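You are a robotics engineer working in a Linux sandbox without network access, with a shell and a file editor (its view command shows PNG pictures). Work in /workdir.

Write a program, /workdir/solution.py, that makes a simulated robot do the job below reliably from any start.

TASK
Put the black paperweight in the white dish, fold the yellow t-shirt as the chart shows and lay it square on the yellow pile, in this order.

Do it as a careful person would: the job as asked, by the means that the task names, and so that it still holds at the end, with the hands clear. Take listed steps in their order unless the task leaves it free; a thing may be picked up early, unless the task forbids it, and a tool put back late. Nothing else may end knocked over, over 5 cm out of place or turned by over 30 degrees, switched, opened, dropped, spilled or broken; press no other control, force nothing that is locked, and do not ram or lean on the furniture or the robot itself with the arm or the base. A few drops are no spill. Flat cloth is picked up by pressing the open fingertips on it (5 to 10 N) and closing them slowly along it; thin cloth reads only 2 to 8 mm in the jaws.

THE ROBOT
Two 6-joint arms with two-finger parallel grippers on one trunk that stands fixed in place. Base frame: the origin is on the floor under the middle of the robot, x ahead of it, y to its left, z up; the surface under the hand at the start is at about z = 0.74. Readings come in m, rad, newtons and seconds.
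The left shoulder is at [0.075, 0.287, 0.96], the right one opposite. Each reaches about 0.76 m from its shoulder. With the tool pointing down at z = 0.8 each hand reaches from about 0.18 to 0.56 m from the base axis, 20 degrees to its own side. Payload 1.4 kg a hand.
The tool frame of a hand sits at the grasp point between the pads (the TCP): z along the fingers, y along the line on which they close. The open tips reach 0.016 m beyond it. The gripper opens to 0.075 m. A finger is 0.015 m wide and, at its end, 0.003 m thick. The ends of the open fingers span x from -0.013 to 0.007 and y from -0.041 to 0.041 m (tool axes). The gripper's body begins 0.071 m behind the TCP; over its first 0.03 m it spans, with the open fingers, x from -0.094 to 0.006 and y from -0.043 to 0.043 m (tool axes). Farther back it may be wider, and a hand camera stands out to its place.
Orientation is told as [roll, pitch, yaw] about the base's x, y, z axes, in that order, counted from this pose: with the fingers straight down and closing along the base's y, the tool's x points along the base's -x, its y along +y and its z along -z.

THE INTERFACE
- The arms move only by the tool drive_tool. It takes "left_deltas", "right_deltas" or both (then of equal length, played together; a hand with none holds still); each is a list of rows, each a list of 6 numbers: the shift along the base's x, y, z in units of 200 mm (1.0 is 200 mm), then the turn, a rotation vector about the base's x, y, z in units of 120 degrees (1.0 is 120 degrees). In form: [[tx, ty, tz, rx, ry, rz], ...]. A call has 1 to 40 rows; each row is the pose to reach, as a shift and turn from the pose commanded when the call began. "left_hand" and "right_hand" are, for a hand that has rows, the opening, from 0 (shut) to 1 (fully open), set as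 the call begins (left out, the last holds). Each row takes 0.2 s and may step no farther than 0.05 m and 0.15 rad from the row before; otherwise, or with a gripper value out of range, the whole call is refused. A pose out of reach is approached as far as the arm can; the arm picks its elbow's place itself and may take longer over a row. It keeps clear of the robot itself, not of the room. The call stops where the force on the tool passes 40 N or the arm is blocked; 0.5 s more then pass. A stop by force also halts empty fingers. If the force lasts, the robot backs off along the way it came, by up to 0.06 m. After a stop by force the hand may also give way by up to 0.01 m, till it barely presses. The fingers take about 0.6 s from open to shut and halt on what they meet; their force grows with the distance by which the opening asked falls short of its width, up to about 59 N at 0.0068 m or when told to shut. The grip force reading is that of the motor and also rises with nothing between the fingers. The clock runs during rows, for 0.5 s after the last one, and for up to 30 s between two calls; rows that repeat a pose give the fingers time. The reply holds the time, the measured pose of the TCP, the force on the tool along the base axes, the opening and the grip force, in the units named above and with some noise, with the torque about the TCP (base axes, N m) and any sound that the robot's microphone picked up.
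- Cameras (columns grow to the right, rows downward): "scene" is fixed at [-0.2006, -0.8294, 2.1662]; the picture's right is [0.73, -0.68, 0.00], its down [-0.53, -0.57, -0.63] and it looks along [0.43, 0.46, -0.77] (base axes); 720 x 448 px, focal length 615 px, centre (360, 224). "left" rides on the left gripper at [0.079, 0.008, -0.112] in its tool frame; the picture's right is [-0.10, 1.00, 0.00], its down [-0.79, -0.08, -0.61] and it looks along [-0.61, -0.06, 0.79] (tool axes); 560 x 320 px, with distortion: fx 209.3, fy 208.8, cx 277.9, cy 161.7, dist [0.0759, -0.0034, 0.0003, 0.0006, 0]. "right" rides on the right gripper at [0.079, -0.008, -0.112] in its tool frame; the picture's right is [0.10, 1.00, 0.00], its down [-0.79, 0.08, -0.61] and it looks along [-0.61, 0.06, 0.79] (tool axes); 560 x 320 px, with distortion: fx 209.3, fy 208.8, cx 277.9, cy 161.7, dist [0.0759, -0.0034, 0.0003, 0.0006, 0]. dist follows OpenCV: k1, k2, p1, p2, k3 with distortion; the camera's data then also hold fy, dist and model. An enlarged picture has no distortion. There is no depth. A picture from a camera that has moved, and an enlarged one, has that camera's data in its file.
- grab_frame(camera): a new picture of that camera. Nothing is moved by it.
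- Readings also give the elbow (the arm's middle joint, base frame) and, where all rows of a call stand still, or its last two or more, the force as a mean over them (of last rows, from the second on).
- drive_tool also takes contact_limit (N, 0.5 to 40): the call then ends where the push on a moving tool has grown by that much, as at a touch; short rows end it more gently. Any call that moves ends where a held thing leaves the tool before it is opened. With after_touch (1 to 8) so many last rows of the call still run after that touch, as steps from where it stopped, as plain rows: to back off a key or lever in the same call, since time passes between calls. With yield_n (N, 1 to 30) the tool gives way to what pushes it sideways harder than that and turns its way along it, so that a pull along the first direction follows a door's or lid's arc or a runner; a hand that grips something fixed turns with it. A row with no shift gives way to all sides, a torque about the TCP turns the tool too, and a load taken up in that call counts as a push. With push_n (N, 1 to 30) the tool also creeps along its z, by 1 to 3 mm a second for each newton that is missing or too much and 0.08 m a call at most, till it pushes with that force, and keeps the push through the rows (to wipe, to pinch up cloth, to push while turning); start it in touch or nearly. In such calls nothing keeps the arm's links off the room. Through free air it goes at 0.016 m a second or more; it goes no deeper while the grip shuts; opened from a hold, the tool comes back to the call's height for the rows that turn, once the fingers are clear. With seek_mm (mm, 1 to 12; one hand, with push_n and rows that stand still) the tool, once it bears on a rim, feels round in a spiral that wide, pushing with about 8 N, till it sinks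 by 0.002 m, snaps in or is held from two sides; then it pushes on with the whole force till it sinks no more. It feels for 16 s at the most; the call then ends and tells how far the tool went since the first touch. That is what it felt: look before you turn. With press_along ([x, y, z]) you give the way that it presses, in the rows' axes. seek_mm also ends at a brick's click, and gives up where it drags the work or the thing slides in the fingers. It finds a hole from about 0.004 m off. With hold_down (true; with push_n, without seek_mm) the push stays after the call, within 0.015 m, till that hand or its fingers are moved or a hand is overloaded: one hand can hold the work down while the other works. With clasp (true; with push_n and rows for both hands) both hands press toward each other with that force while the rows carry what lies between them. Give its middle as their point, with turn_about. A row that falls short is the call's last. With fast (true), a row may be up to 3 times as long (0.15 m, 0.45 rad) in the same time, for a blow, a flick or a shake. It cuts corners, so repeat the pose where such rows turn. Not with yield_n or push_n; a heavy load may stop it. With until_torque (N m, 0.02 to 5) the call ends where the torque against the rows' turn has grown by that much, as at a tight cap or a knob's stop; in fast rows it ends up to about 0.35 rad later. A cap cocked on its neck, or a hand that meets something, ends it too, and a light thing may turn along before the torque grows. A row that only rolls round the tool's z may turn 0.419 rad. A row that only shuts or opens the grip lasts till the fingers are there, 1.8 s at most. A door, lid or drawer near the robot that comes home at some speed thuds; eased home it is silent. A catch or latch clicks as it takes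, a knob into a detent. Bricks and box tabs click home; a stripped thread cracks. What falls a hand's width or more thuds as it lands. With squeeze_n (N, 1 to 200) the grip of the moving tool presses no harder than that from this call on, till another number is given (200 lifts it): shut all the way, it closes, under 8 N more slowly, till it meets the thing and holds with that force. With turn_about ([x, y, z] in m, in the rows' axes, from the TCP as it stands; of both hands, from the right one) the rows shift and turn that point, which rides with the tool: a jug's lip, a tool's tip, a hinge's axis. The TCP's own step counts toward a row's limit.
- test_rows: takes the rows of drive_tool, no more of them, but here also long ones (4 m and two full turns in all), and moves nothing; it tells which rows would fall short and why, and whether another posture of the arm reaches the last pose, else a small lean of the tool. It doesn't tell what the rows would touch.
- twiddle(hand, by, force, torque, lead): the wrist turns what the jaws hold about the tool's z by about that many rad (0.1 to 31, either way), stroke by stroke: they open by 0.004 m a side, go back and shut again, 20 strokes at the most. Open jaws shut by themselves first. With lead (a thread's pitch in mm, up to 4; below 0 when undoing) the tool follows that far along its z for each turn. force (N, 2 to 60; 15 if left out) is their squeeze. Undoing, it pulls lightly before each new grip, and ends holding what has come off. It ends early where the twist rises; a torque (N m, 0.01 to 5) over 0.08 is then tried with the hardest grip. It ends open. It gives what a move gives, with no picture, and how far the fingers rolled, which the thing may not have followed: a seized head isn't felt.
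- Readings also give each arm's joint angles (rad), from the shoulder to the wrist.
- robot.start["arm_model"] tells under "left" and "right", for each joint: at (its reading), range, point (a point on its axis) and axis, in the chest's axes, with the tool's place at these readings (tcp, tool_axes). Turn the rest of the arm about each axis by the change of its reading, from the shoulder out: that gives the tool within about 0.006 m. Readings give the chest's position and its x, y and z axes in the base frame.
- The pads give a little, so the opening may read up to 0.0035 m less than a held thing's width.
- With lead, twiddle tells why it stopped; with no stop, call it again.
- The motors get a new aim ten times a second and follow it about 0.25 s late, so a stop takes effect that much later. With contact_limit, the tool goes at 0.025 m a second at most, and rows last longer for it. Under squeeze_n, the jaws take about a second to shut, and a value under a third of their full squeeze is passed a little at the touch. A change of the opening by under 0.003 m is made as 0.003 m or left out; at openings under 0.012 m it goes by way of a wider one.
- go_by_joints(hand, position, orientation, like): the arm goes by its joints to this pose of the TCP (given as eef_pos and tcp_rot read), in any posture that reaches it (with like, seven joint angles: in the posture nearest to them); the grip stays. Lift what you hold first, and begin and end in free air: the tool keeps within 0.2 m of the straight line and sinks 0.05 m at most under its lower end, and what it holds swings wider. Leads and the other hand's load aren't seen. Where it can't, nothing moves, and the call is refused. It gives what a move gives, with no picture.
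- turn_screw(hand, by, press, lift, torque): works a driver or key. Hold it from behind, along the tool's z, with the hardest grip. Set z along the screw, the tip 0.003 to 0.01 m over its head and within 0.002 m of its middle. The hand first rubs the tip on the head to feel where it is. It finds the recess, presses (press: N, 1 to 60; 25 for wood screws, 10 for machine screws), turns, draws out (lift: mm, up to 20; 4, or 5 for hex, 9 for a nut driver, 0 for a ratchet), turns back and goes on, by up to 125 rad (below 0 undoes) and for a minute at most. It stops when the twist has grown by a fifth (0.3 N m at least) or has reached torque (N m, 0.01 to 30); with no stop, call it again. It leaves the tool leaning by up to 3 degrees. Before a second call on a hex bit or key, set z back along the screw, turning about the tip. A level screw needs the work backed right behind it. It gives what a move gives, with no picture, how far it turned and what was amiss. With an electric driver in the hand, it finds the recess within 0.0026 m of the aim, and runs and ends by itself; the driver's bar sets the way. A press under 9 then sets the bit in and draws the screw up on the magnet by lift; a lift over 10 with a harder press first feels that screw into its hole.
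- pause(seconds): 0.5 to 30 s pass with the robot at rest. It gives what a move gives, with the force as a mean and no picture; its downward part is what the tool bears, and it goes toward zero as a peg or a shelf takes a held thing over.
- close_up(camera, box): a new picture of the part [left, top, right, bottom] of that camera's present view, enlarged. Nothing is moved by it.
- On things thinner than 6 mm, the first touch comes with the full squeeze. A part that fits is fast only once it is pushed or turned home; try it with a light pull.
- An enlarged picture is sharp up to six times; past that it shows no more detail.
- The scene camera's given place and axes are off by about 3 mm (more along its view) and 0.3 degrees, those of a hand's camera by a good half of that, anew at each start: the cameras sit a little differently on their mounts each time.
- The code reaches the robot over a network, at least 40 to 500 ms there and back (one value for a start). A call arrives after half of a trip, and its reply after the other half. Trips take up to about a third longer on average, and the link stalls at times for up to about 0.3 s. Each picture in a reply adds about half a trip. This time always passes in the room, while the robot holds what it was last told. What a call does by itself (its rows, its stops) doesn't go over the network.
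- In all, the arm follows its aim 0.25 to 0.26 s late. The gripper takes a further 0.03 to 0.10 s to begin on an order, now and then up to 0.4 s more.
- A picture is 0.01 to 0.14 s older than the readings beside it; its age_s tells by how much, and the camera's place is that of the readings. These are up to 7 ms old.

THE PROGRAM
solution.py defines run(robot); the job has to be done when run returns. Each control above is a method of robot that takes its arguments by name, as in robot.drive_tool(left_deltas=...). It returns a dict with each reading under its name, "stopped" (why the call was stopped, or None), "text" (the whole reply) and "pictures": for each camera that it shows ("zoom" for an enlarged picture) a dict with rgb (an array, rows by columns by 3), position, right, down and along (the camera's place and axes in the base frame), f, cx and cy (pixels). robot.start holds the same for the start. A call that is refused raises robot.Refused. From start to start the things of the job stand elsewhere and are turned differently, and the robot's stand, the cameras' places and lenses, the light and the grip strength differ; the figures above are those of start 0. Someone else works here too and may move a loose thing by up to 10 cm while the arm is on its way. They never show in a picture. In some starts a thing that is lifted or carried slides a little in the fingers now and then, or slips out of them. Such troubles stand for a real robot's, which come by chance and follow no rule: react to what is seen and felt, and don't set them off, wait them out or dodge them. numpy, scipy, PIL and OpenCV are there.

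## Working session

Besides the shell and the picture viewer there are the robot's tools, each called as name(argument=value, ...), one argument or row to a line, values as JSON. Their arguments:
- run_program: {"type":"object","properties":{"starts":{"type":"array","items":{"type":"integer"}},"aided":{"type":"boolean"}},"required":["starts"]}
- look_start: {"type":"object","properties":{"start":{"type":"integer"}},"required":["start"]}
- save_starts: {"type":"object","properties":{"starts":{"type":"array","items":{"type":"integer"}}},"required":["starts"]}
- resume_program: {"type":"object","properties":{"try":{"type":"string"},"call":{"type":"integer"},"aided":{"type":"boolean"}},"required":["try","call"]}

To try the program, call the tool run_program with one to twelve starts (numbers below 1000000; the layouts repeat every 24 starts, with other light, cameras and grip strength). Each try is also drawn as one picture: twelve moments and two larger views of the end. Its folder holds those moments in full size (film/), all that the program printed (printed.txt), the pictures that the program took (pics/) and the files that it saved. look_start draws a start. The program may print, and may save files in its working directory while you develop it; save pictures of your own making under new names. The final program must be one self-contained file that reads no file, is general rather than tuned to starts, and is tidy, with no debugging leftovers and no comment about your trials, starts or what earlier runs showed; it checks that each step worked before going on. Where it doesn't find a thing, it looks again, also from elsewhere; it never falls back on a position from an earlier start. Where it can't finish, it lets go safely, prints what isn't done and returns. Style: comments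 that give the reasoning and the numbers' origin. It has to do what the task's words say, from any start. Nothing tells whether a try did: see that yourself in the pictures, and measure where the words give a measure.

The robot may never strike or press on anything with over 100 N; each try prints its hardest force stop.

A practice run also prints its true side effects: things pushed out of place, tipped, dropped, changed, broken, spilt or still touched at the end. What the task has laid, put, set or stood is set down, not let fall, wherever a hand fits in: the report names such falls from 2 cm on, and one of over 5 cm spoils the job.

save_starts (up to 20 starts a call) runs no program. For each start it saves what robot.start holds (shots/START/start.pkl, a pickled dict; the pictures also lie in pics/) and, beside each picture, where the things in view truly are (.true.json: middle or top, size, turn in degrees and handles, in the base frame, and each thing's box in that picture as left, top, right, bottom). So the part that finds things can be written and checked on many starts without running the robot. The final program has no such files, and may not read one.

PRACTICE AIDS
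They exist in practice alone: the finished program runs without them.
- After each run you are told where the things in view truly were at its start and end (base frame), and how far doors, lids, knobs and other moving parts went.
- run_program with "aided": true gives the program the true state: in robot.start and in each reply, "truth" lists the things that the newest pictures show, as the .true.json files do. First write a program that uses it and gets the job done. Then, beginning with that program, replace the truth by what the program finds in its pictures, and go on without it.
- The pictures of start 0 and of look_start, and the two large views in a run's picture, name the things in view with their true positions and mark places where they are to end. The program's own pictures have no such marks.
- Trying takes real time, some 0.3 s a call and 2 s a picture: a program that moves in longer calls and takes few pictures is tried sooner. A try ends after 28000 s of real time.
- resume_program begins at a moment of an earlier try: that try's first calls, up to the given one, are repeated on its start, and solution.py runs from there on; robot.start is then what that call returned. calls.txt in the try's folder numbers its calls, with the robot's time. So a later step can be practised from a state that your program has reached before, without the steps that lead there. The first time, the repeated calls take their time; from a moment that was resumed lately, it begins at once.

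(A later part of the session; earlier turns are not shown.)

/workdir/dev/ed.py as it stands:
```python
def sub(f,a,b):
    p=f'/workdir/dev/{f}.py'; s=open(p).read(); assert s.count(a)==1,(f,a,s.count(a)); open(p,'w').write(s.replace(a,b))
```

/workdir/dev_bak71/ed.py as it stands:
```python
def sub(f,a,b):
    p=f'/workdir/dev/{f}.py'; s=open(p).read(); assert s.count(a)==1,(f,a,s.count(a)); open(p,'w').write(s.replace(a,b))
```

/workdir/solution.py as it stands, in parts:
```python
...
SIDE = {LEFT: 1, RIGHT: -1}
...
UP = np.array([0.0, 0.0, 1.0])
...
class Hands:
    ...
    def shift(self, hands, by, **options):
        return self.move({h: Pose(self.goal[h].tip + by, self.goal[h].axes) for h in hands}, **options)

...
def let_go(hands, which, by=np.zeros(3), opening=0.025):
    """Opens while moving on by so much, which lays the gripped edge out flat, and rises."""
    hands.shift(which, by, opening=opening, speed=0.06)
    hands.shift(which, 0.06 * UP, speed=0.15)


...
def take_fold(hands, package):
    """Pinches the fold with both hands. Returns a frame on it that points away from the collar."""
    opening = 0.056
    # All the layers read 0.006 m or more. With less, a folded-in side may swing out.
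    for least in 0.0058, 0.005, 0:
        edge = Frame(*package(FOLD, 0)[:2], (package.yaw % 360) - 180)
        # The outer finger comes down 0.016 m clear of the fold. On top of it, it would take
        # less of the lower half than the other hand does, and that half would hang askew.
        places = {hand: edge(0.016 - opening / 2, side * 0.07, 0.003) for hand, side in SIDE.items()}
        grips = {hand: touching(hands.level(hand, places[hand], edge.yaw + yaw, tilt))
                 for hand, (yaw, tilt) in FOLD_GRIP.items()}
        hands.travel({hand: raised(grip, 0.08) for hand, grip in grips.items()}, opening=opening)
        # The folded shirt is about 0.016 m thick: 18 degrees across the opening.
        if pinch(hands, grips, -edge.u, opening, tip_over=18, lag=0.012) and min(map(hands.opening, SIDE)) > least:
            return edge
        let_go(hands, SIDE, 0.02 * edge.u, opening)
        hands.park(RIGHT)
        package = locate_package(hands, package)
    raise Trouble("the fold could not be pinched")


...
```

```bash
cd /workdir; cat dev/job2.py dev/job5.py; cat dev/head.txt
```

```text
# ---------------------------------------------------------------------------- handling cloth

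def pinch(hands, grips, inward, opening, tip_over, lag=0.0):
    """Takes the cloth's edge that lies between the fingers. The inner finger stays on the
    cloth while the outer one slides in under the edge, so the hand moves inward by half
    the opening, and by the lag that the cloth's resistance gives it. The jaws tip over by
    so many degrees, as far as the wrist allows, to bring the outer finger down to the
    table. Returns whether all hands hold cloth."""
    def tipped(hand, grip):
        poses = (Pose(grip.tip, lean(bearing(inward), angle) @ grip.axes) for angle in np.linspace(tip_over, 0, 10))
        return next((pose for pose in poses if hands.arm[hand].reaches(raised(pose, 0.03))), grip)

    grips = hands.come_down({h: tipped(h, grip) for h, grip in grips.items()}, 0.018, opening=opening, tag='low')  #T
    if grips: dbg('roll',[round(float(np.degrees(np.arcsin(g.axes[2,1]))),1) for g in grips.values()])  #D
    # Any faster, a fingertip that meets the bare table gives a knock of 40 N.
    if not grips or hands.move({h: [grip, grip._replace(press=6)] for h, grip in grips.items()}, speed=0.03, tag='press'):  #T
        return False
    for share in 0.5, 1, 1:
        closing = {h: Pose(grip.tip + (share * opening / 2 + lag) * inward, grip.axes, 6) for h, grip in grips.items()}
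        stopped = hands.move(closing, opening=(1 - share) * opening, speed=0.05, squeeze_n=30, rest=2 * (share == 1), tag='pinch'*(share==1))  #T
        # Layers that shift between the closing jaws can end a call; the closing goes on.
        if share == 1 and not stopped:
            return all(map(hands.holds, grips))
    return False


def carry_cloth(hands, waypoints, **options):
    """Takes the cloth through the waypoints, each a pose for every hand that holds it.
    After a stop it goes on from the nearest one."""
    which = list(waypoints[0])
    for _ in range(3):
        stopped = hands.move({hand: [poses[hand] for poses in waypoints] for hand in which}, **options)
        if not all(map(hands.holds, which)):
            raise Trouble("the shirt slipped out of the fingers")
        if stopped in (None, FELL_SHORT):
            return
        ways = [np.linalg.norm(poses[which[0]].tip - hands.goal[which[0]].tip) for poses in waypoints]
        waypoints = waypoints[np.argmin(ways):]
    raise Trouble("an arm was stopped while it carried the shirt")


def let_go(hands, which, by=np.zeros(3), opening=0.025):
    """Opens while moving on by so much, which lays the gripped edge out flat, and rises."""
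    hands.shift(which, by, opening=opening, speed=0.06)
    hands.shift(which, 0.06 * UP, speed=0.15)


def wipe(hands, paths, opening, press):
    """Draws the fingertips through the poses, pressing on the cloth."""
    hands.travel({hand: raised(path[0], 0.05) for hand, path in paths.items()}, opening=opening)
    hands.move({hand: [path[0]] + [pose._replace(press=press) for pose in path] + [path[-1], raised(path[-1], 0.05)]
                for hand, path in paths.items()}, speed=0.08, tag='wiped')  #T


# ---------------------------------------------------------------------------- sides and sleeves in

# At the hem each side is folded in 0.008 m farther than the chart's 0.18 m ask for: that end
# spreads again as it is turned over, and has to stay hidden under the upper half.
HALF_WIDTH = 0.082
# From the middle: the line about which a cuff is mirrored. The cloth slides in by a few
# millimetres as it is drawn, so this is more than half of the chart's 0.18 m.
FOLD_LINE = 0.094
CUFF_TOP, CUFF_FOOT = vec(*HALF_SHIRT[3]), vec(*HALF_SHIRT[2])
ALONG_CUFF = unit(CUFF_FOOT - CUFF_TOP)
INTO_SLEEVE = vec(-ALONG_CUFF[1], ALONG_CUFF[0])
CUFF_ANGLE = bearing(-ALONG_CUFF)
STRIP_HEIGHTS = TABLE + 0.003, TABLE + 0.006
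# While the sleeve is held, the fold is a roll.
ROLL_HEIGHTS = TABLE + 0.005, TABLE + 0.014
# From its own side a fold shows its foot, which lies this much farther in than its bulge.
FOOT_INSET = 0.006
# Places along the shirt at which its width is measured.
STATIONS = np.array([0.025, 0.07, 0.12, 0.17, 0.22, 0.27, 0.32, 0.37])
# Tilted farther with its tips on the table, a hand brings its camera down to it.
LOW_TILT = 40


def sleeve_hand(hands, shirt, side):
    """The hand with the shorter way to the farther end of the sleeve's path."""
    ends = [shirt(0.31, side * v) for v in (0.235, -0.03)]
    return min(SIDE, key=lambda hand: max(np.linalg.norm(end - hands.arm[hand].base) for end in ends))


def find_sleeve(hands, hand, shirt, side):
    """The frame of a flat shirt whose sleeve lies where this one does."""
    def sleeve(u, v):
        return (side * v > 0.172) | ((side * v > 0) & (u > 0.35))

    target = shirt(0.3, side * 0.19)
    for distance, turn in (0.27, 0), (0.33, 25), (0.33, -25):
        view = hands.look_at(hand, target, distance, hands.arm[hand].bearing(target) + turn)
        frame, share = refit(FLAT_SHIRT, shirt, [view], sleeve)
        dbg('sleeve',hand,round(share,2),(shirt.local(frame(0.31,side*0.23))-[0.31,side*0.23])*1e3,round(frame.yaw-shirt.yaw,1))  #D
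        if share > 0.5:
            return frame
    raise Trouble("a sleeve was not found lying flat")


def cuff_grip(hands, hand, sleeve, side):
    """The place on the cuff (u, v on the left half) and the pose to pinch it. Near the
    cuff's top the pull keeps the shoulder taut; lower down is easier to reach."""
    for most in LOW_TILT, 47.5:
        for along in np.arange(0.04, 0.09, 0.01):
            place = CUFF_TOP + along * ALONG_CUFF + 0.016 * INTO_SLEEVE
            with suppress(OutOfReach):
                pose = hands.level(hand, sleeve(*place * (1, side), 0.001), sleeve.yaw + side * CUFF_ANGLE, most=most)
                dbg('along',round(along,3),'tilt',np.degrees(np.arccos(min(1,-pose.axes[2,2]))).round())  #D
                return place, touching(pose)
    raise OutOfReach("a cuff is out of reach")


def take_cuff(hands, hand, shirt, side):
    """Pinches the cuff. Returns the place held (u, v on the left half) and where it lay."""
    mirror, opening = vec(1, side), 0.03
    for tip_over in 0, 3, -3, 5:
        sleeve = find_sleeve(hands, hand, shirt, side)
        place, grip = cuff_grip(hands, hand, sleeve, side)
        inward = sleeve(*INTO_SLEEVE * mirror) - sleeve.origin
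        if pinch(hands, {hand: grip}, inward, opening, tip_over):
            place = place + INTO_SLEEVE * opening / 2
            return place, shirt.local(sleeve(*place * mirror)) * mirror
        let_go(hands, [hand], opening=opening)
    raise Trouble("a cuff could not be pinched")


def side_edge(edges, frame, side, stations, near=0.11):
    """How far from the middle the shirt's edge lies at each of the stations along u."""
    return np.array([near + edges.beyond(frame, u, side * near, side * 90, gate=0.07) for u in stations])


def near_hem(edge):
    """An edge's distance from the middle 0.04 m from the hem, or nan. Edges are about
    straight, so a stretch that the fingers hide does not matter."""
    seen = np.isfinite(edge) & (STATIONS < 0.25)
    return np.polyval(np.polyfit(STATIONS[seen], edge[seen], 1), 0.04) if seen.sum() > 1 else np.nan


def roll_at_hem(view, shirt, side, other):
    """How far out the rolling fold is. The other side's edge is known to lie at other,
    and tells how far the shirt has slid."""
    roll = side_edge(Edges([view], ROLL_HEIGHTS), shirt, side, STATIONS)
    far = side_edge(Edges([view], SHIRT_HEIGHTS if other > 0.15 else STRIP_HEIGHTS), shirt, -side, STATIONS, other)
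    dbg('watch',view.arm.name,(roll*1e3).round(),(far*1e3).round()[:5],round(other*1e3),'hem',round(1e3*Edges([view],SHIRT_HEIGHTS).beyond(shirt,0,side*0.03,180),0))  #D
    return near_hem(roll) + FOOT_INSET * (SIDE[view.arm.name] == side) + np.nan_to_num(near_hem(far) - other)


def fold_side(hands, shirt, side, other):
    """Draws the sleeve over to its mirror image about the fold's line; the side follows.
    Before it is let go, the other hand watches the hem's end come in to the line."""
    hand, mirror = sleeve_hand(hands, shirt, side), vec(1, side)
    watcher = LEFT if hand == RIGHT else RIGHT
    hands.park(watcher)
    place, start = take_cuff(hands, hand, shirt, side)
    radius = place[1] - FOLD_LINE
    # The bend takes up 0.005 m. The hem's end is left too wide, as it can only be drawn in.
    end = vec(place[0] + 0.004 * (side < 0), FOLD_LINE - radius + 0.005)
    # The tips stay over the layers, of which the second sleeve has more under it.
    landing = 0.016 if side < 0 else 0.02

    def pose(place, height, share=1):
        tip, yaw = shirt(*place * mirror, height), shirt.yaw + side * CUFF_ANGLE * (1 - 2 * share)
        with suppress(OutOfReach):
            return {hand: touching(hands.level(hand, tip, yaw))}
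        return {hand: touching(hands.leaning(hand, tip, tool_axes(yaw, 30)))}

    # A low arc peels the side over; a high one would lift the body and drag it along.
    arc = (0.1, 0.13, 0.4), (0.3, 0.25, 0.8), (0.5, 0.29, 1), (0.7, 0.22, 1), (0.9, 0.08, 1), (1, 0, 1)
    path = [pose(start + share * (end - start), arch * radius + rise * landing, share) for share, arch, rise in arc]
    carry_cloth(hands, path, speed=0.12, tag='over')  #T
    # The watcher keeps clear of the robot's stand, and on its own side of the other arm.
    outward = vec(1, SIDE[watcher], 1)
    post = np.maximum(shirt(0.08, SIDE[watcher] * 0.15, 0.16) * outward, (0.27, 0.02, 0)) * outward
    hands.travel({watcher: hands.leaning(watcher, post, tool_axes(shirt.yaw - SIDE[watcher] * 90, 5))},
                 opening=FULL_OPENING, rest=2)
    # A step toward the collar swings the fold, and draws its end in by up to twice as much.
    # Beyond 0.036 m it would only drag the shirt. With the fold hidden, 0.012 m is a fair mean.
    drawn = 0.0
    for _ in range(6):
        view = hands.look(watcher)
        excess = np.nan_to_num(roll_at_hem(view, shirt, side, other) - HALF_WIDTH, nan=2 * (0.012 - drawn))
        dbg('excess',round(excess*1e3,1)); hands.draw('w',view,shirt)  #D
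        if excess < 0.006 or drawn > 0.036:
            break
        step = np.clip(excess / 3, 0.003, 0.012)
        drawn += step
        # Lifted off the body, the side does not rub on it.
        hop = [pose(end + (share * step, 0.006), landing + 0.022) for share in (0, 1)]
        end[0] += step
        carry_cloth(hands, hop + [pose(end, landing)], speed=0.08, rest=1, tag='more')  #T
    hands.park(watcher)
    let_go(hands, [hand], 0.035 * (shirt(*INTO_SLEEVE * (-1, side)) - shirt.origin))
    hands.park(RIGHT)


def view_of(hands, frame, u, v=0.0):
    """A view of all the shirt's length, from over (u, v). The picture ends just left of
    what the camera aims at, so it aims to the left."""
    return hands.look_at(LEFT, frame(u, v) + (0, 0.04, 0), 0.38, (frame.yaw + 90) % 180 - 180, -12)


NECK = HALF_SHIRT[-1][0]
WIDE_GATES = 0.05, 0.03, 0.015, 0.006, 0.004


def collar(u, v):
    return (np.abs(v) < 0.07) & (u > 0.4)


def locate_shirt(hands, shirt):
    """The flat shirt, which may have been moved since it was last seen."""
    for v in 0, 0.06, -0.06:
        view = view_of(hands, shirt, 0.22, v)
        seen = rough_place(FLAT_SHIRT, view, SHIRT_HEIGHTS, shirt.yaw + np.arange(-24, 25, 4), shirt.origin, 0.15)
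        seen, share = refit(FLAT_SHIRT, seen, [view], everywhere)
        dbg('flat',shirt.local(seen.origin)*1e3,round(seen.yaw-shirt.yaw,1),round(share,2))  #D
        if share > 0.35:
            # The survey saw it from many sides, and is the better measure of an unmoved shirt.
            moved = max(np.linalg.norm(seen(u, 0) - shirt(u, 0)) for u in (0, NECK)) > 0.008
            return seen if moved else shirt
    raise Trouble("the shirt was not found lying flat")


def fold_sides(hands, shirt):
    shirt = locate_shirt(hands, shirt)
    fold_side(hands, shirt, -1, HALF_SHIRT[0][1])
    views = [view_of(hands, shirt, 0.22, v) for v in (-0.04, 0.1)]
    shirt, _ = refit(FLAT_SHIRT, shirt, views, lambda u, v: v > -0.04)
    edge = side_edge(Edges(views[:1], STRIP_HEIGHTS), shirt, -1, STATIONS)
    dbg('right edge',(edge*1e3).round(),0); hands.draw('a',views[0],shirt)  #D
    # Still out, it would lie 0.167 m from the middle.
    if np.mean(edge > 0.14) > 0.5:
        raise Trouble("the first side did not stay folded in")
    fold_side(hands, shirt, 1, np.nan_to_num(near_hem(edge), nan=0.088) - FOOT_INSET)
    return shirt


def locate_strip(hands, strip):
    """The frame of the shirt with both sides in, along the middle between them from the
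    hem on, and how far to the left of that the neck lies."""
    views = []
    for v in 0, -0.04, 0.04:
        views.append(view_of(hands, strip, 0.22, v))
        top, share = refit(FLAT_SHIRT, strip, views, collar, WIDE_GATES)
        edges = Edges(views, STRIP_HEIGHTS)
        left, right = (side_edge(edges, strip, side, STATIONS) for side in (1, -1))
        seen = np.isfinite(left + right)
        hem = -edges.beyond(strip, 0, 0, 180, length=0.1)
        if np.isnan(hem) and share > 0.5:
            hem = strip.local(top(NECK, 0))[0] - NECK
        dbg('strip',(left*1e3).round(),(right*1e3).round(),((left+right)*1e3).round(),round(share,2),round(hem,3))  #D
        # With a side still out it would be 0.25 m wide.
        if seen.sum() > 3 and np.isfinite(hem) and np.nanmedian(left + right) < 0.22:
            slope, middle = np.polyfit(STATIONS[seen], (left - right)[seen] / 2, 1)
            strip = Frame(*strip(hem, middle)[:2], strip.yaw + np.degrees(slope))
            dbg('neck',strip.local(top(0.434,0))*1e3); hands.draw('b',views[-1],strip)  #D
            return strip, strip.local(top(NECK, 0))[1] * (share > 0.5)
    raise Trouble("the shirt was not found with its sides folded in")


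# ---------------------------------------------------------------------------- the job

def withdraw(hands):
    """Sets down whatever is still held and takes both hands clear, as far as they will go."""
    for hand in SIDE:
        hands.take_stock(hand)
        hands.start_from_reading(hand)
    for step in hands.set_down, lambda: hands.park(RIGHT), lambda: hands.park(LEFT):
        with suppress(Trouble, hands.robot.Refused):
            step()


def run(robot):
    hands = Hands(robot)
    hands = Dbg(robot)  #D
    to_do = ["paperweight into the dish", "sides and sleeves in", "hem up to the collar", "shirt square on the pile"]
    try:
        shirt = survey(hands)
        pile = put_weight_in_dish(hands)
        hands.things(); hands.mark('pile',pile); hands.mark('shirt',shirt)  #D
        del to_do[0]
        shirt = fold_sides(hands, shirt)
        hands.mark('sides',shirt)  #D
        del to_do[0]
        package = fold_hem(hands, shirt)
        hands.mark('pack',package)  #D
        del to_do[0]
        lay_on_pile(hands, package, pile)
        print("The paperweight is in the dish, and the shirt lies folded on the pile.")
    except (Trouble, robot.Refused) as trouble:
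        import traceback; hands.say('CRASH',traceback.format_exc())  #D
        print(f"Stopped: {trouble}. Not done: {'; '.join(to_do)}.")
    withdraw(hands)
"""Puts the paperweight in the dish, folds the t-shirt and lays it on the pile.

The arms are soft and read a few degrees off, so the program first fits each arm's
errors to the flat shirt's outline, and from then on moves true fingertip poses.
Then, as the chart shows:

1. The right hand takes the paperweight off the pile and sets it in the dish.
2. One hand draws each sleeve over, while the other watches the side come in.
3. Both hands bring the hem up to the collar.
4. The shirt is turned half round on the table, lifted by its fold and laid over onto
   the pile, where what sticks out is pushed in.

Each step begins with a fresh look, which also checks the step before it.
Lengths are in m, forces in N, and angles in degrees unless a joint's.
"""
```

```bash
cd /workdir; cat dev/core.py
```

```text
import re
from collections import namedtuple
from contextlib import suppress
from itertools import chain

import cv2
import numpy as np
from scipy.optimize import least_squares
from scipy.spatial import cKDTree
from scipy.spatial.transform import Rotation

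LEFT, RIGHT = "left", "right"
SIDE = {LEFT: 1, RIGHT: -1}
TABLE = 0.74
# Empty fingertips travel this high: 0.035 m over the paperweight on the pile.
CLEAR_HEIGHT = 0.84
# With its fingertips at a lesser x, a wrist comes too near the robot's own stand.
CLEAR_OF_STAND = 0.22
FULL_OPENING = 0.075
UP = np.array([0.0, 0.0, 1.0])
# Tool axes with the fingers straight down and closing along the base's y.
FINGERS_DOWN = np.diag([-1.0, 1.0, -1.0])
# The middle of the fingers' ends, in the tool frame (from the robot's description).
TIP = np.array([-0.003, 0.0, 0.016])
# From there to the hand's camera, and the middle of what it sees past the fingers.
CAMERA = np.array([0.082, 0.0, -0.128])
CLEAR_VIEW = np.array([-0.28, 0.0, 0.96])

# The joints act as springs (N m/rad) behind dry friction, which leaves each so many
# rad short of its aim. Both follow from comparing the commands with the readings.
STIFFNESS = np.array([80.0, 80.0, 80.0, 13.0, 10.0, 10.0])
FRICTION = np.array([0.003, 0.020, 0.012, 0.010, 0.011, 0.011])

# A goal for a hand: where the fingertips truly are, the tool's axes, and how hard (N)
# the tips press down.
Pose = namedtuple("Pose", "tip axes press", defaults=[0.0])
FELL_SHORT = "the robot kept clear of itself and fell short"


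class Trouble(Exception):
    """A step did not work and cannot be put right."""


class OutOfReach(Trouble):
    """No posture of the arm gives the pose."""


def vec(*values):
    return np.array(values, float)


def unit(v):
    return v / np.linalg.norm(v)


def rotation(rotvec):
    return cv2.Rodrigues(np.asarray(rotvec, float))[0]


def turn_between(a, b):
    """The rotation vector that takes the axes a to the axes b."""
    return Rotation.from_matrix(b @ a.T).as_rotvec()


def heading(degrees):
    return vec(np.cos(np.radians(degrees)), np.sin(np.radians(degrees)), 0)


def bearing(v):
    return np.degrees(np.arctan2(v[1], v[0]))


def tool_axes(yaw, tilt=0.0, roll=0.0):
    """Fingers down, their tips swung toward the heading yaw by tilt and to its left by
    roll (degrees). With no roll the jaws close on a level line across that heading."""
    turn = Rotation.from_euler("ZXY", [yaw, roll, -tilt], degrees=True)
    return turn.as_matrix() @ FINGERS_DOWN


def lean(toward, tilt):
    """The turn that swings the fingertips toward this heading by tilt (degrees)."""
    return rotation(heading(toward - 90) * np.radians(tilt))


def touching(pose):
    """The pose with the lowest corner of the fingers' ends where their middle was."""
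    return Pose(pose.tip + pose.axes[:, 0] * 0.008 * np.clip(pose.axes[2, 0] / 0.15, -1, 1), pose.axes)


def raised(pose, height):
    return Pose(pose.tip + height * UP, pose.axes)


class Frame:
    """A place on the table: u runs along the heading yaw, v to its left."""

    def __init__(self, x, y, yaw):
        self.origin, self.yaw = vec(x, y, TABLE), yaw
        self.u, self.v = heading(yaw), heading(yaw + 90)

    def __call__(self, u, v, height=0.0):
        return self.origin + u * self.u + v * self.v + height * UP

    def local(self, points):
        return (np.asarray(points) - self.origin) @ np.c_[self.u, self.v]


class Arm:
    """The kinematics of one arm, as read and as it truly is."""

    # The true arm differs from the read one by an offset of each joint (6 values), by
    # a shift of the fingertips in mid reach (3) and one of the camera on its mount (3).
    # These are their usual sizes, from the robot's description.
    USUAL_ERROR = np.r_[np.radians([0.8, 0.8, 0.8, 2.5, 2.5, 2.0]), 0.005, 0.005, 0.0015, [0.002] * 3]

    def __init__(self, name, model, chest):
        self.name = name
        self.joints = [i for i, (low, high) in enumerate(model["range"]) if high > low]
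        self.zero, self.limits, self.points, self.axes = (
            np.array(model[key])[self.joints] for key in ("at", "range", "point", "axis"))
        self.points = self.points + chest
        self.axes /= np.linalg.norm(self.axes, axis=1, keepdims=True)
        self.tcp = np.array(model["tcp"]) + chest
        self.tool = Rotation.from_matrix(np.array(model["tool_axes"]).T).as_matrix()
        self.base = self.points[0] * [1, 1, 0]
        self.error = np.zeros(12)
        self.mid_jacobian = np.zeros((3, 6))
        ahead = -20 * SIDE[name]
        self.mid, _ = self.solve(Pose(self.base + 0.45 * heading(ahead) + TABLE * UP, tool_axes(ahead)), self.zero)
        self.mid_jacobian = self.read_pose(self.mid)[2][:3]

    def read_pose(self, q):
        """The TCP, the tool's axes and the fingertips' Jacobian that the readings q imply."""
        turn, shift, points, axes = np.eye(3), np.zeros(3), [], []
        for point, axis, angle in zip(self.points, self.axes, q - self.zero):
            points.append(turn @ point + shift)
            axes.append(turn @ axis)
            turn = turn @ rotation(axis * angle)
            shift = points[-1] - turn @ point
        tcp, tool, axes = turn @ self.tcp + shift, turn @ self.tool, np.array(axes)
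        return tcp, tool, np.r_[np.cross(axes, tcp + tool @ TIP - np.array(points)).T, axes.T]

    def true_pose(self, q, error=None):
        """The true fingertips, tool axes and Jacobian at the readings q."""
        error = self.error if error is None else error
        tcp, tool, jacobian = self.read_pose(q + error[:6])
        return tcp + tool @ TIP + error[6:9] - self.mid_jacobian @ error[:6], tool, jacobian

    def solve(self, pose, q, margin=0.0, error=None):
        """The readings that bring the hand truly to the pose, and by how much they miss it."""
        low, high = self.limits[:, 0] + margin, self.limits[:, 1] - margin
        # Under 0.6 rad the elbow is nearly straight, and the arm strays from its readings.
        low[2] = 0.6 + margin
        # Out of reach, the hand rather leans than leaves its place.
        weight = np.repeat([1.0, 0.05], 3)
        q = np.clip(q, low, high)
        for _ in range(40):
            tip, tool, jacobian = self.true_pose(q, error)
            miss = weight * np.r_[pose.tip - tip, turn_between(tool, pose.axes)]
            free = np.ones(6, bool)
            while True:
                usable = weight[:, None] * jacobian * free
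                step = usable.T @ np.linalg.solve(usable @ usable.T + 1e-5 * np.eye(6), miss)
                blocked = free & (((q <= low) & (step < 0)) | ((q >= high) & (step > 0)))
                if not blocked.any():
                    break
                free &= ~blocked
            if np.abs(step).max() < 3e-4:
                break
            q = np.clip(q + step * min(1.0, 0.4 / np.abs(step).max()), low, high)
        return q, np.linalg.norm(miss)

    def reaches(self, pose):
        """Whether both the true joints and their readings keep clear of their limits."""
        return (self.solve(pose, self.mid, 0.12, np.zeros(12))[1] < 2e-4
                and self.solve(pose, self.mid, 0.03)[1] < 2e-4)

    def bearing(self, point):
        return bearing(point - self.base)


class Hands:
    """Moves both arms through true fingertip poses."""

    def __init__(self, robot):
        self.robot, self.state = robot, dict(robot.start)
        chest = np.array(self.state["chest position"])
        self.arm = {h: Arm(h, self.state["arm_model"][h], chest) for h in SIDE}
        self.command, self.aim, self.lead, self.goal = {}, {}, {}, {}
        self.shut = dict.fromkeys(SIDE, False)
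        for hand in SIDE:
            self.start_from_reading(hand)

    def call(self, control, **arguments):
        reply = getattr(self.robot, control)(**arguments)
        self.state.update(reply)
        return reply

    def angles(self, hand):
        return np.array(self.state[hand + "_joint angles"])[self.arm[hand].joints]

    def reading(self, hand):
        turn = Rotation.from_euler("xyz", self.state[hand + "_tcp_rot"]).as_matrix()
        return np.array(self.state[hand + "_eef_pos"]), turn @ FINGERS_DOWN

    def where(self, hand):
        return Pose(*self.arm[hand].true_pose(self.angles(hand))[:2])

    def opening(self, hand):
        return self.state[hand + "_opening"]

    def holds(self, hand):
        """Two layers of cloth read 0.0014 m and more; empty jaws read under 0.0004 m."""
        return self.shut[hand] and self.opening(hand) > 0.0006

    def start_from_reading(self, hand):
        """At the start and after a stop the robot's command is its measured pose."""
        self.command[hand] = Pose(*self.reading(hand))
        self.aim[hand], self.lead[hand] = self.angles(hand), np.zeros(6)
        self.goal[hand] = self.where(hand)

    def take_stock(self, hand):
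        """After a row that fell short the robot's command is unknown: this sets it anew."""
        self.command[hand] = Pose(*self.reading(hand))
        with suppress(self.robot.Refused):
            self.call("go_by_joints", hand=hand, position=list(self.state[hand + "_eef_pos"]),
                      orientation=list(self.state[hand + "_tcp_rot"]), like=list(self.state[hand + "_joint angles"]))

    def command_for(self, hand, pose):
        """The pose to command so that the soft joints end at the wanted one: each is
        led by its friction, and wound up by the torque that the press takes."""
        arm = self.arm[hand]
        q, _ = arm.solve(pose, self.aim[hand])
        q = q - arm.true_pose(q)[2][2] * pose.press / STIFFNESS
        # The friction changes sides within the first 0.004 rad of a move.
        self.lead[hand] = np.clip(self.lead[hand] + (q - self.aim[hand]) / 0.002, -1, 1)
        self.aim[hand] = q
        return Pose(*arm.read_pose(q + FRICTION * self.lead[hand])[:2])

    def move(self, paths, speed=0.2, opening=None, rest=0, **options):
        """Takes the hands together through their lists of poses, at no more than speed
        (m/s), and stays for rest rows. The opening (m) is set first. Returns why the
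        robot stopped short, or None."""
        paths = {h: [path] if isinstance(path, Pose) else path for h, path in paths.items()}
        commands = []
        for ends in zip(*paths.values()):
            starts = [self.goal[h] for h in paths]
            # A row lasts 0.2 s. A turn of 1 rad counts as a way of 0.25 m.
            way = max(max(np.linalg.norm(b.tip - a.tip), 0.25 * np.linalg.norm(turn_between(a.axes, b.axes)),
                          0.004 * abs(b.press - a.press)) for a, b in zip(starts, ends))
            steps = max(1, int(np.ceil(way / (0.2 * speed))))
            commands += [{h: self.command_for(h, between(a, b, (i + 1) / steps)) for h, a, b in zip(paths, starts, ends)}
                         for i in range(steps)]
            self.goal.update(zip(paths, ends))
        commands += commands[-1:] * rest
        if opening is not None:
            options.update({hand + "_hand": opening / FULL_OPENING for hand in paths})
            self.shut.update(dict.fromkeys(paths, opening == 0))
        shortfalls = 0
        while commands:
            pending = list(commands)
            reply = self.call("drive_tool", **self.next_rows(commands), **options)
            stopped, short = reply["stopped"], re.search(r"out of reach.*?row (\d+)", reply["text"])
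            if short and not stopped:
                # Such a row ends its call, but the poses after it may be within reach.
                for hand in paths:
                    self.take_stock(hand)
                commands, shortfalls = pending[int(short[1]):], shortfalls + 1
                if shortfalls == 3 or len(commands) <= rest:
                    stopped = FELL_SHORT
            if stopped:
                for hand in paths:
                    self.start_from_reading(hand)
                return stopped
        return None

    def next_rows(self, commands):
        """Takes the rows of one call from the commands: up to 40, of 0.05 m and 0.15 rad at most."""
        origin = {hand: self.command[hand] for hand in commands[0]}
        rows = {hand + "_deltas": [] for hand in origin}
        for _ in range(40):
            if not commands:
                break
            steps = [(self.command[hand], command) for hand, command in commands[0].items()]
            parts = np.ceil(max(max(np.linalg.norm(b.tip - a.tip) / 0.049,
                                    np.linalg.norm(turn_between(a.axes, b.axes)) / 0.147, 1) for a, b in steps))
            for (hand, start), (a, b) in zip(origin.items(), steps):
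                row = self.command[hand] = between(a, b, 1 / parts)
                rows[hand + "_deltas"].append(
                    np.r_[(row.tip - start.tip) / 0.2, turn_between(start.axes, row.axes) / np.radians(120)].tolist())
            if parts == 1:
                commands.pop(0)
        return rows

    def shift(self, hands, by, **options):
        return self.move({h: Pose(self.goal[h].tip + by, self.goal[h].axes) for h in hands}, **options)

    def set_down(self):
        """Lowers whatever is held till it rests on something, lets go and rises."""
        if any(self.shut.values()):
            # Jaws that have just lost their load take about a second to shut.
            self.call("pause", seconds=1.5)
        holding = list(filter(self.holds, SIDE))
        if holding:
            # The limit lies above the joints' friction.
            self.move({h: raised(self.goal[h], TABLE + 0.01 - self.goal[h].tip[2]) for h in holding}, contact_limit=18)
            self.move({h: self.goal[h] for h in holding}, opening=FULL_OPENING, rest=2)
            self.shift(holding, 0.06 * UP)

    def come_down(self, goals, height, **options):
        """Goes down to this height over the goals and returns them, shifted by what the
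        joints' friction left the hands short on the way: it does the same further down."""
        stopped = self.move({h: [raised(goal, height + more) for more in (0.03, 0.01)] for h, goal in goals.items()},
                            speed=0.1, **options)
        short = {h: self.goal[h].tip - self.where(h).tip for h in goals}
        if stopped or max(map(np.linalg.norm, short.values())) > 0.02:
            return None
        goals = {h: Pose(goal.tip + short[h] * [1, 1, 0], goal.axes) for h, goal in goals.items()}
        return None if self.move({h: raised(goal, height) for h, goal in goals.items()}, speed=0.1) else goals

    def first_reached(self, hand, poses):
        pose = next(filter(self.arm[hand].reaches, poses), None)
        if pose is None:
            raise OutOfReach(f"the {hand} hand does not reach where it has to go")
        return pose

    def level(self, hand, tip, yaw, least=0.0, most=50.0):
        """The pose at tip with level jaws and the least tilt that the arm reaches."""
        return self.first_reached(hand, (Pose(tip, tool_axes(yaw, tilt)) for tilt in np.arange(least, most + 1, 2.5)))

    def leaning(self, hand, tip, axes):
        """The pose at tip with these axes, leant away from the shoulder as far as it takes."""
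        away = self.arm[hand].bearing(tip)
        return self.first_reached(hand, (Pose(tip, lean(away, tilt) @ axes) for tilt in np.arange(0, 66, 2.5)))

    def look_at(self, hand, target, distance, yaw, tilt=0.0, opening=FULL_OPENING):
        """A view of the target from this distance, past the fingers. The wrist bends too little
        to look straight down from high up, so the hand leans back, or else comes lower."""
        leant = [lean(self.arm[hand].bearing(target), more) @ tool_axes(yaw, tilt) for more in np.arange(0, 66, 2.5)]
        poses = (Pose(target - axes @ (share * distance * CLEAR_VIEW + CAMERA), axes)
                 for share in (1, 0.9, 0.8, 0.7) for axes in leant)
        pose = self.first_reached(hand, (pose for pose in poses if pose.tip[0] > CLEAR_OF_STAND))
        self.travel({hand: pose}, opening=opening, rest=2)
        return self.look(hand)

    def travel(self, goals, **options):
        """Takes empty hands to their goals, over all that lies on the table."""
        paths = {}
        for hand, goal in goals.items():
            start = self.goal[hand]
            paths[hand] = [raised(pose, max(0.0, CLEAR_HEIGHT - pose.tip[2])) for pose in (start, goal)] + [goal]
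        if self.move(paths, speed=0.25, **options) not in (None, FELL_SHORT):
            raise Trouble("an arm was stopped on its way")

    def park(self, hand):
        self.travel({hand: self.level(hand, vec(0.3, 0.36 * SIDE[hand], 0.93), 0)})

    def look(self, hand):
        picture = self.call("grab_frame", camera=hand)["pictures"][hand]
        return View(picture, self.arm[hand], self.angles(hand), *self.reading(hand))


def between(a, b, share):
    return Pose(a.tip + share * (b.tip - a.tip), rotation(share * turn_between(a.axes, b.axes)) @ a.axes,
                a.press + share * (b.press - a.press))


# ---------------------------------------------------------------------------- seeing

# Lack of blue, as a share of the brightness: about 0.28 on the cloth and 0.05 on the
# table. The cloth's edge is half way.
YELLOW = 0.165


def sample(image, pixels):
    """The image's values at these (column, row) places; pixel centres lie at halves."""
    at = np.asarray(pixels, np.float32) - 0.5
    flat = at.ndim == 2
    values = cv2.remap(image, at[None] if flat else at, None, cv2.INTER_LINEAR, borderMode=cv2.BORDER_CONSTANT)
    return values[0] if flat else values


class View:
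    """A picture of a hand camera, placed by the present calibration of its arm."""

    def __init__(self, picture, arm, angles, tcp, tool):
        self.arm, self.angles = arm, angles
        self.mount = tool.T @ (picture["position"] - tcp) - TIP
        self.mount_axes = tool.T @ np.c_[picture["right"], picture["down"], picture["along"]]
        self.lens = np.array([[picture["f"], 0, picture["cx"]],
                              [0, picture.get("fy", picture["f"]), picture["cy"]], [0, 0, 1]])
        self.distortion = np.array(picture.get("dist", np.zeros(5)), float)
        self.rgb = cv2.GaussianBlur(picture["rgb"].astype(np.float32), (0, 0), 0.7)
        red, green, blue = cv2.split(self.rgb)
        self.yellow = (np.minimum(red, 1.15 * green) - blue) / (red + green + blue + 30)
        # A colour cast shows in all that is not cloth, and a third as much in the cloth.
        self.yellow -= 0.67 * (np.median(self.yellow[self.yellow < YELLOW]) - 0.05)
        self.yellow[green < 0.72 * red] = 0  # brown wood is no cloth
        self.edge_rays, self.beside_rays = self.cloth_edges()

    def camera(self, error=None):
        error = self.arm.error if error is None else error
        tip, tool, _ = self.arm.true_pose(self.angles, error)
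        return tip + tool @ (self.mount + error[9:]), tool @ self.mount_axes

    def rays(self, pixels):
        if not len(pixels):
            return np.zeros((0, 3))
        flat = cv2.undistortPoints(np.asarray(pixels, float).reshape(-1, 1, 2), self.lens, self.distortion)[:, 0]
        return np.c_[flat, np.ones(len(flat))]

    def on_plane(self, rays, z, error=None):
        """Where the rays meet the height z; rays near the horizon end far away."""
        place, axes = self.camera(error)
        rays = rays @ axes.T
        return place + rays * ((place[2] - z) / np.maximum(-rays[:, 2], 0.05))[:, None]

    def pixels(self, points):
        place, axes = self.camera()
        seen = (points - place) @ axes
        flat = seen[..., :2] / np.maximum(seen[..., 2:], 1e-3)
        square = (flat ** 2).sum(-1, keepdims=True)
        # The tangential terms move a point by under half a pixel; past the picture's
        # corners the radial ones would fold back.
        k1, k2 = self.distortion[:2]
        flat = flat * np.where(square < 4, 1 + k1 * square + k2 * square ** 2, 2)
        return flat * np.diag(self.lens)[:2] + self.lens[:2, 2]

    def cloth_edges(self):
        """Rays to where yellow cloth borders on the table, and to one pixel farther out."""
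        contours, _ = cv2.findContours((self.yellow > YELLOW).astype(np.uint8), cv2.RETR_LIST, cv2.CHAIN_APPROX_NONE)
        points = [contour[::2, 0] + 0.5 for contour in contours if len(contour) > 60]
        if not points:
            return np.zeros((2, 0, 3))
        points = np.vstack(points)
        smooth = cv2.GaussianBlur(self.yellow, (0, 0), 1.2)
        outward = -np.c_[sample(cv2.Sobel(smooth, -1, 1, 0), points), sample(cv2.Sobel(smooth, -1, 0, 1), points)]
        outward /= np.linalg.norm(outward, axis=1, keepdims=True) + 1e-9
        here, next_out = sample(self.yellow, points), sample(self.yellow, points + outward)
        points = points + outward * np.clip((here - YELLOW) / np.maximum(here - next_out, 1e-3), 0, 1.5)[:, None]
        # The table is about 0.8 as bright as the cloth, the fingers in front of it 0.3.
        # A roll of cloth has a shadow beside it, up to 8 pixels wide.
        inside, good = sample(self.rgb, points - 3 * outward)[:, 1], False
        for way in 3, 8:
            good = good | ((sample(self.rgb, points + way * outward)[:, 1] > 0.55 * inside)
                           & (sample(self.yellow, points + (way + 1) * outward) < 0.75 * YELLOW))
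        # Pale wood and glints on the fingers are only just yellow.
        good &= sample(self.yellow, points - 3 * outward) > 1.2 * YELLOW
        good &= (points > 4).all(1) & (points < np.array(self.yellow.shape[::-1]) - 4).all(1)
        return self.rays(points[good]), self.rays(points[good] + outward[good])

    def outline(self, low, high):
        """The cloth's edges in the base frame, for cloth that bulges between the heights
        low and high: the camera sees the foot of a side that faces it, else the top.
        Gives the points, their outward normals and the size of a pixel across each."""
        place = self.camera()[0]
        points = self.on_plane(self.edge_rays, high)
        along = np.cross(self.edge_rays, np.c_[(self.beside_rays - self.edge_rays)[:, 1::-1] * [1, -1], 0 * points[:, 0]])
        normals = along @ self.camera()[1].T * [1, 1, 0]
        across = self.on_plane(self.beside_rays, high) - points
        pixel = (across * normals).sum(1) / (np.linalg.norm(normals, axis=1) + 1e-12)
        normals = normals * (np.sign(pixel) / (np.linalg.norm(normals, axis=1) + 1e-12))[:, None]
        heights = np.where(((place - points) * normals).sum(1) > 0, low, high)
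        return self.on_plane(self.edge_rays, heights), normals, np.abs(pixel) + 1e-9


class Shape:
    """A symmetric outline, as close points with their outward normals."""

    def __init__(self, left_half):
        self.corners = np.array(left_half + [(u, -v) for u, v in left_half[::-1]], float)
        points, normals = [], []
        for a, b in zip(self.corners, np.roll(self.corners, -1, axis=0)):
            count = max(1, int(np.linalg.norm(b - a) / 0.002))
            points += [a + (b - a) * (i + 0.5) / count for i in range(count)]
            normals += [unit(vec(a[1] - b[1], b[0] - a[0]))] * count
        self.points, self.normals = np.array(points), np.array(normals)
        # Edges that face another way count as farther off: 0.03 m for a radian.
        self.tree = cKDTree(np.c_[self.points, 0.03 * self.normals])

    def match(self, frame, points, normals, gate):
        """Which edge points lie within gate of this outline, and the nearest place on it."""
        local, facing = frame.local(points), frame.local(frame.origin + normals)
        nearest = self.tree.query(np.c_[local, 0.03 * facing])[1]
        good = np.linalg.norm(local - self.points[nearest], axis=1) < gate
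        return good & ((facing * self.normals[nearest]).sum(1) > 0.8), nearest


# Half of the flat shirt's outline (u from the hem, v from the middle), as the cameras
# measure it: hem corner, armpit, cuff, shoulder, collar.
HALF_SHIRT = [(0, 0.1668), (0.262, 0.1672), (0.249, 0.205), (0.341, 0.262), (0.392, 0.180), (0.420, 0.108),
              (0.432, 0.078), (0.446, 0.055), (0.439, 0.036), (0.434, 0.015)]
FLAT_SHIRT = Shape(HALF_SHIRT)
SHIRT_HEIGHTS = TABLE + 0.001, TABLE + 0.004


def calibrate(views, shirt, gates):
    """Fits the flat shirt's place and the errors of the arms to the views together.
    Returns the shirt's frame and the number of edge points that agree with it."""
    arms = list({view.arm.name: view.arm for view in views}.values())
    usual = np.tile(Arm.USUAL_ERROR, len(arms))
    for gate in gates:
        matches = []
        for view in views:
            points, normals, pixel = view.outline(*SHIRT_HEIGHTS)
            good, nearest = FLAT_SHIRT.match(shirt, points, normals, gate + 2 * pixel)
            # Neighbouring points err alike, so each counts as much less sure than a pixel.
            doubt = 4 * np.hypot(pixel[good], 0.001)
            matches.append((view, view.edge_rays[good], points[good, 2], nearest[good], doubt))

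        def misfit(x):
            frame, errors = Frame(*x[:3]), dict(zip(arms, x[3:].reshape(-1, 12)))
            parts = []
            for view, rays, heights, nearest, doubt in matches:
                off = frame.local(view.on_plane(rays, heights, errors[view.arm])) - FLAT_SHIRT.points[nearest]
                off = (off * FLAT_SHIRT.normals[nearest]).sum(1)
                parts.append(off / doubt / (1 + (3 * off / gate) ** 2) ** 0.25)
            return np.concatenate(parts + [x[3:] / usual])

        x = np.concatenate([shirt.origin[:2], [shirt.yaw]] + [arm.error for arm in arms])
        x = least_squares(misfit, x, x_scale=np.r_[0.01, 0.01, 1.0, usual], max_nfev=3).x
        shirt = Frame(*x[:3])
        for arm, error in zip(arms, x[3:].reshape(-1, 12)):
            arm.error = error
    return shirt, [len(match[1]) for match in matches]


def refit(shape, frame, views, near, gates=(0.03, 0.015, 0.006, 0.004), heights=SHIRT_HEIGHTS):
    """Moves the frame until the part of the shape for which near(u, v) holds lies on the
    edges seen. Returns the new frame and the share of that part that was found."""
    points, normals, pixel = map(np.concatenate, zip(*(view.outline(*heights) for view in views)))
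    wanted = near(*shape.points.T)
    pivot = shape.points[wanted].mean(0)
    start = frame

    def placed(x):
        turned = Frame(0, 0, start.yaw + x[2])
        return Frame(*(start(*pivot) - turned(*pivot))[:2] + x[:2], turned.yaw)

    x = np.zeros(3)
    for gate in gates:
        good, nearest = shape.match(placed(x), points, normals, gate + pixel)
        good &= wanted[nearest]

        def misfit(x):
            off = ((placed(x).local(points[good]) - shape.points[nearest[good]]) * shape.normals[nearest[good]]).sum(1)
            # A part is seldom more than 0.02 m and 10 degrees from where it was.
            return np.r_[off / (4 * np.hypot(pixel[good], 0.001)) / (1 + (3 * off / gate) ** 2) ** 0.25,
                         x / [0.02, 0.02, 10]]

        x = least_squares(misfit, x, x_scale=[0.01, 0.01, 5], max_nfev=5).x
    if not good.any():
        return frame, 0.0
    found = cKDTree(placed(x).local(points[good])).query(shape.points[wanted])[0] < 0.006
    return placed(x), found.mean()
```

```bash
cd /workdir/dev; cat > /tmp/e1.py <<'EOF'
from ed import sub
sub('job4','''    for least in 0.0058, 0.005, 0:
''','''    for least in 0.0058, 0.0053, 0.0048, 0:
''')
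sub('job4','''            return edge
        let_go(hands, SIDE, 0.02 * edge.u, opening)
''','''            return edge
        if all(map(hands.holds, SIDE)):
            # Pinching and letting go push the shirt about 0.03 m toward the table's edge.
            hands.shift(SIDE, 0.03 * edge.u + 0.005 * UP, speed=0.08)
        let_go(hands, SIDE, 0.02 * edge.u, opening)
''')
EOF
PYTHONPATH=. python3 /tmp/e1.py; cd /workdir; python3 dev/final.py; python3 dev/dry.py 1 3 2>&1 | tail -8; wc solution.py
```

```text
unused arg everywhere v
unused def run
1477 lines
[ 0.25 -0.01  4.49] [ 0.36 -0.24 -1.23] [ 0.62 -0.31] ['shift/let_go r 10', 'shift/let_go r 14', 'travel/park r 14', 'travel/wipe l 18']
[0.2  0.22 0.38] [ 0.36 -0.35  4.61] [ 0.57 -0.3 ] ['shift/let_go r 9', 'travel/park r 9']
[ 0.27  0.22 -2.38] [ 0.42 -0.26 -3.51] [ 0.65 -0.16] ['shift/let_go r 10', 'shift/let_go r 13', 'travel/park r 13']
 1476  9649 73350 solution.py
```

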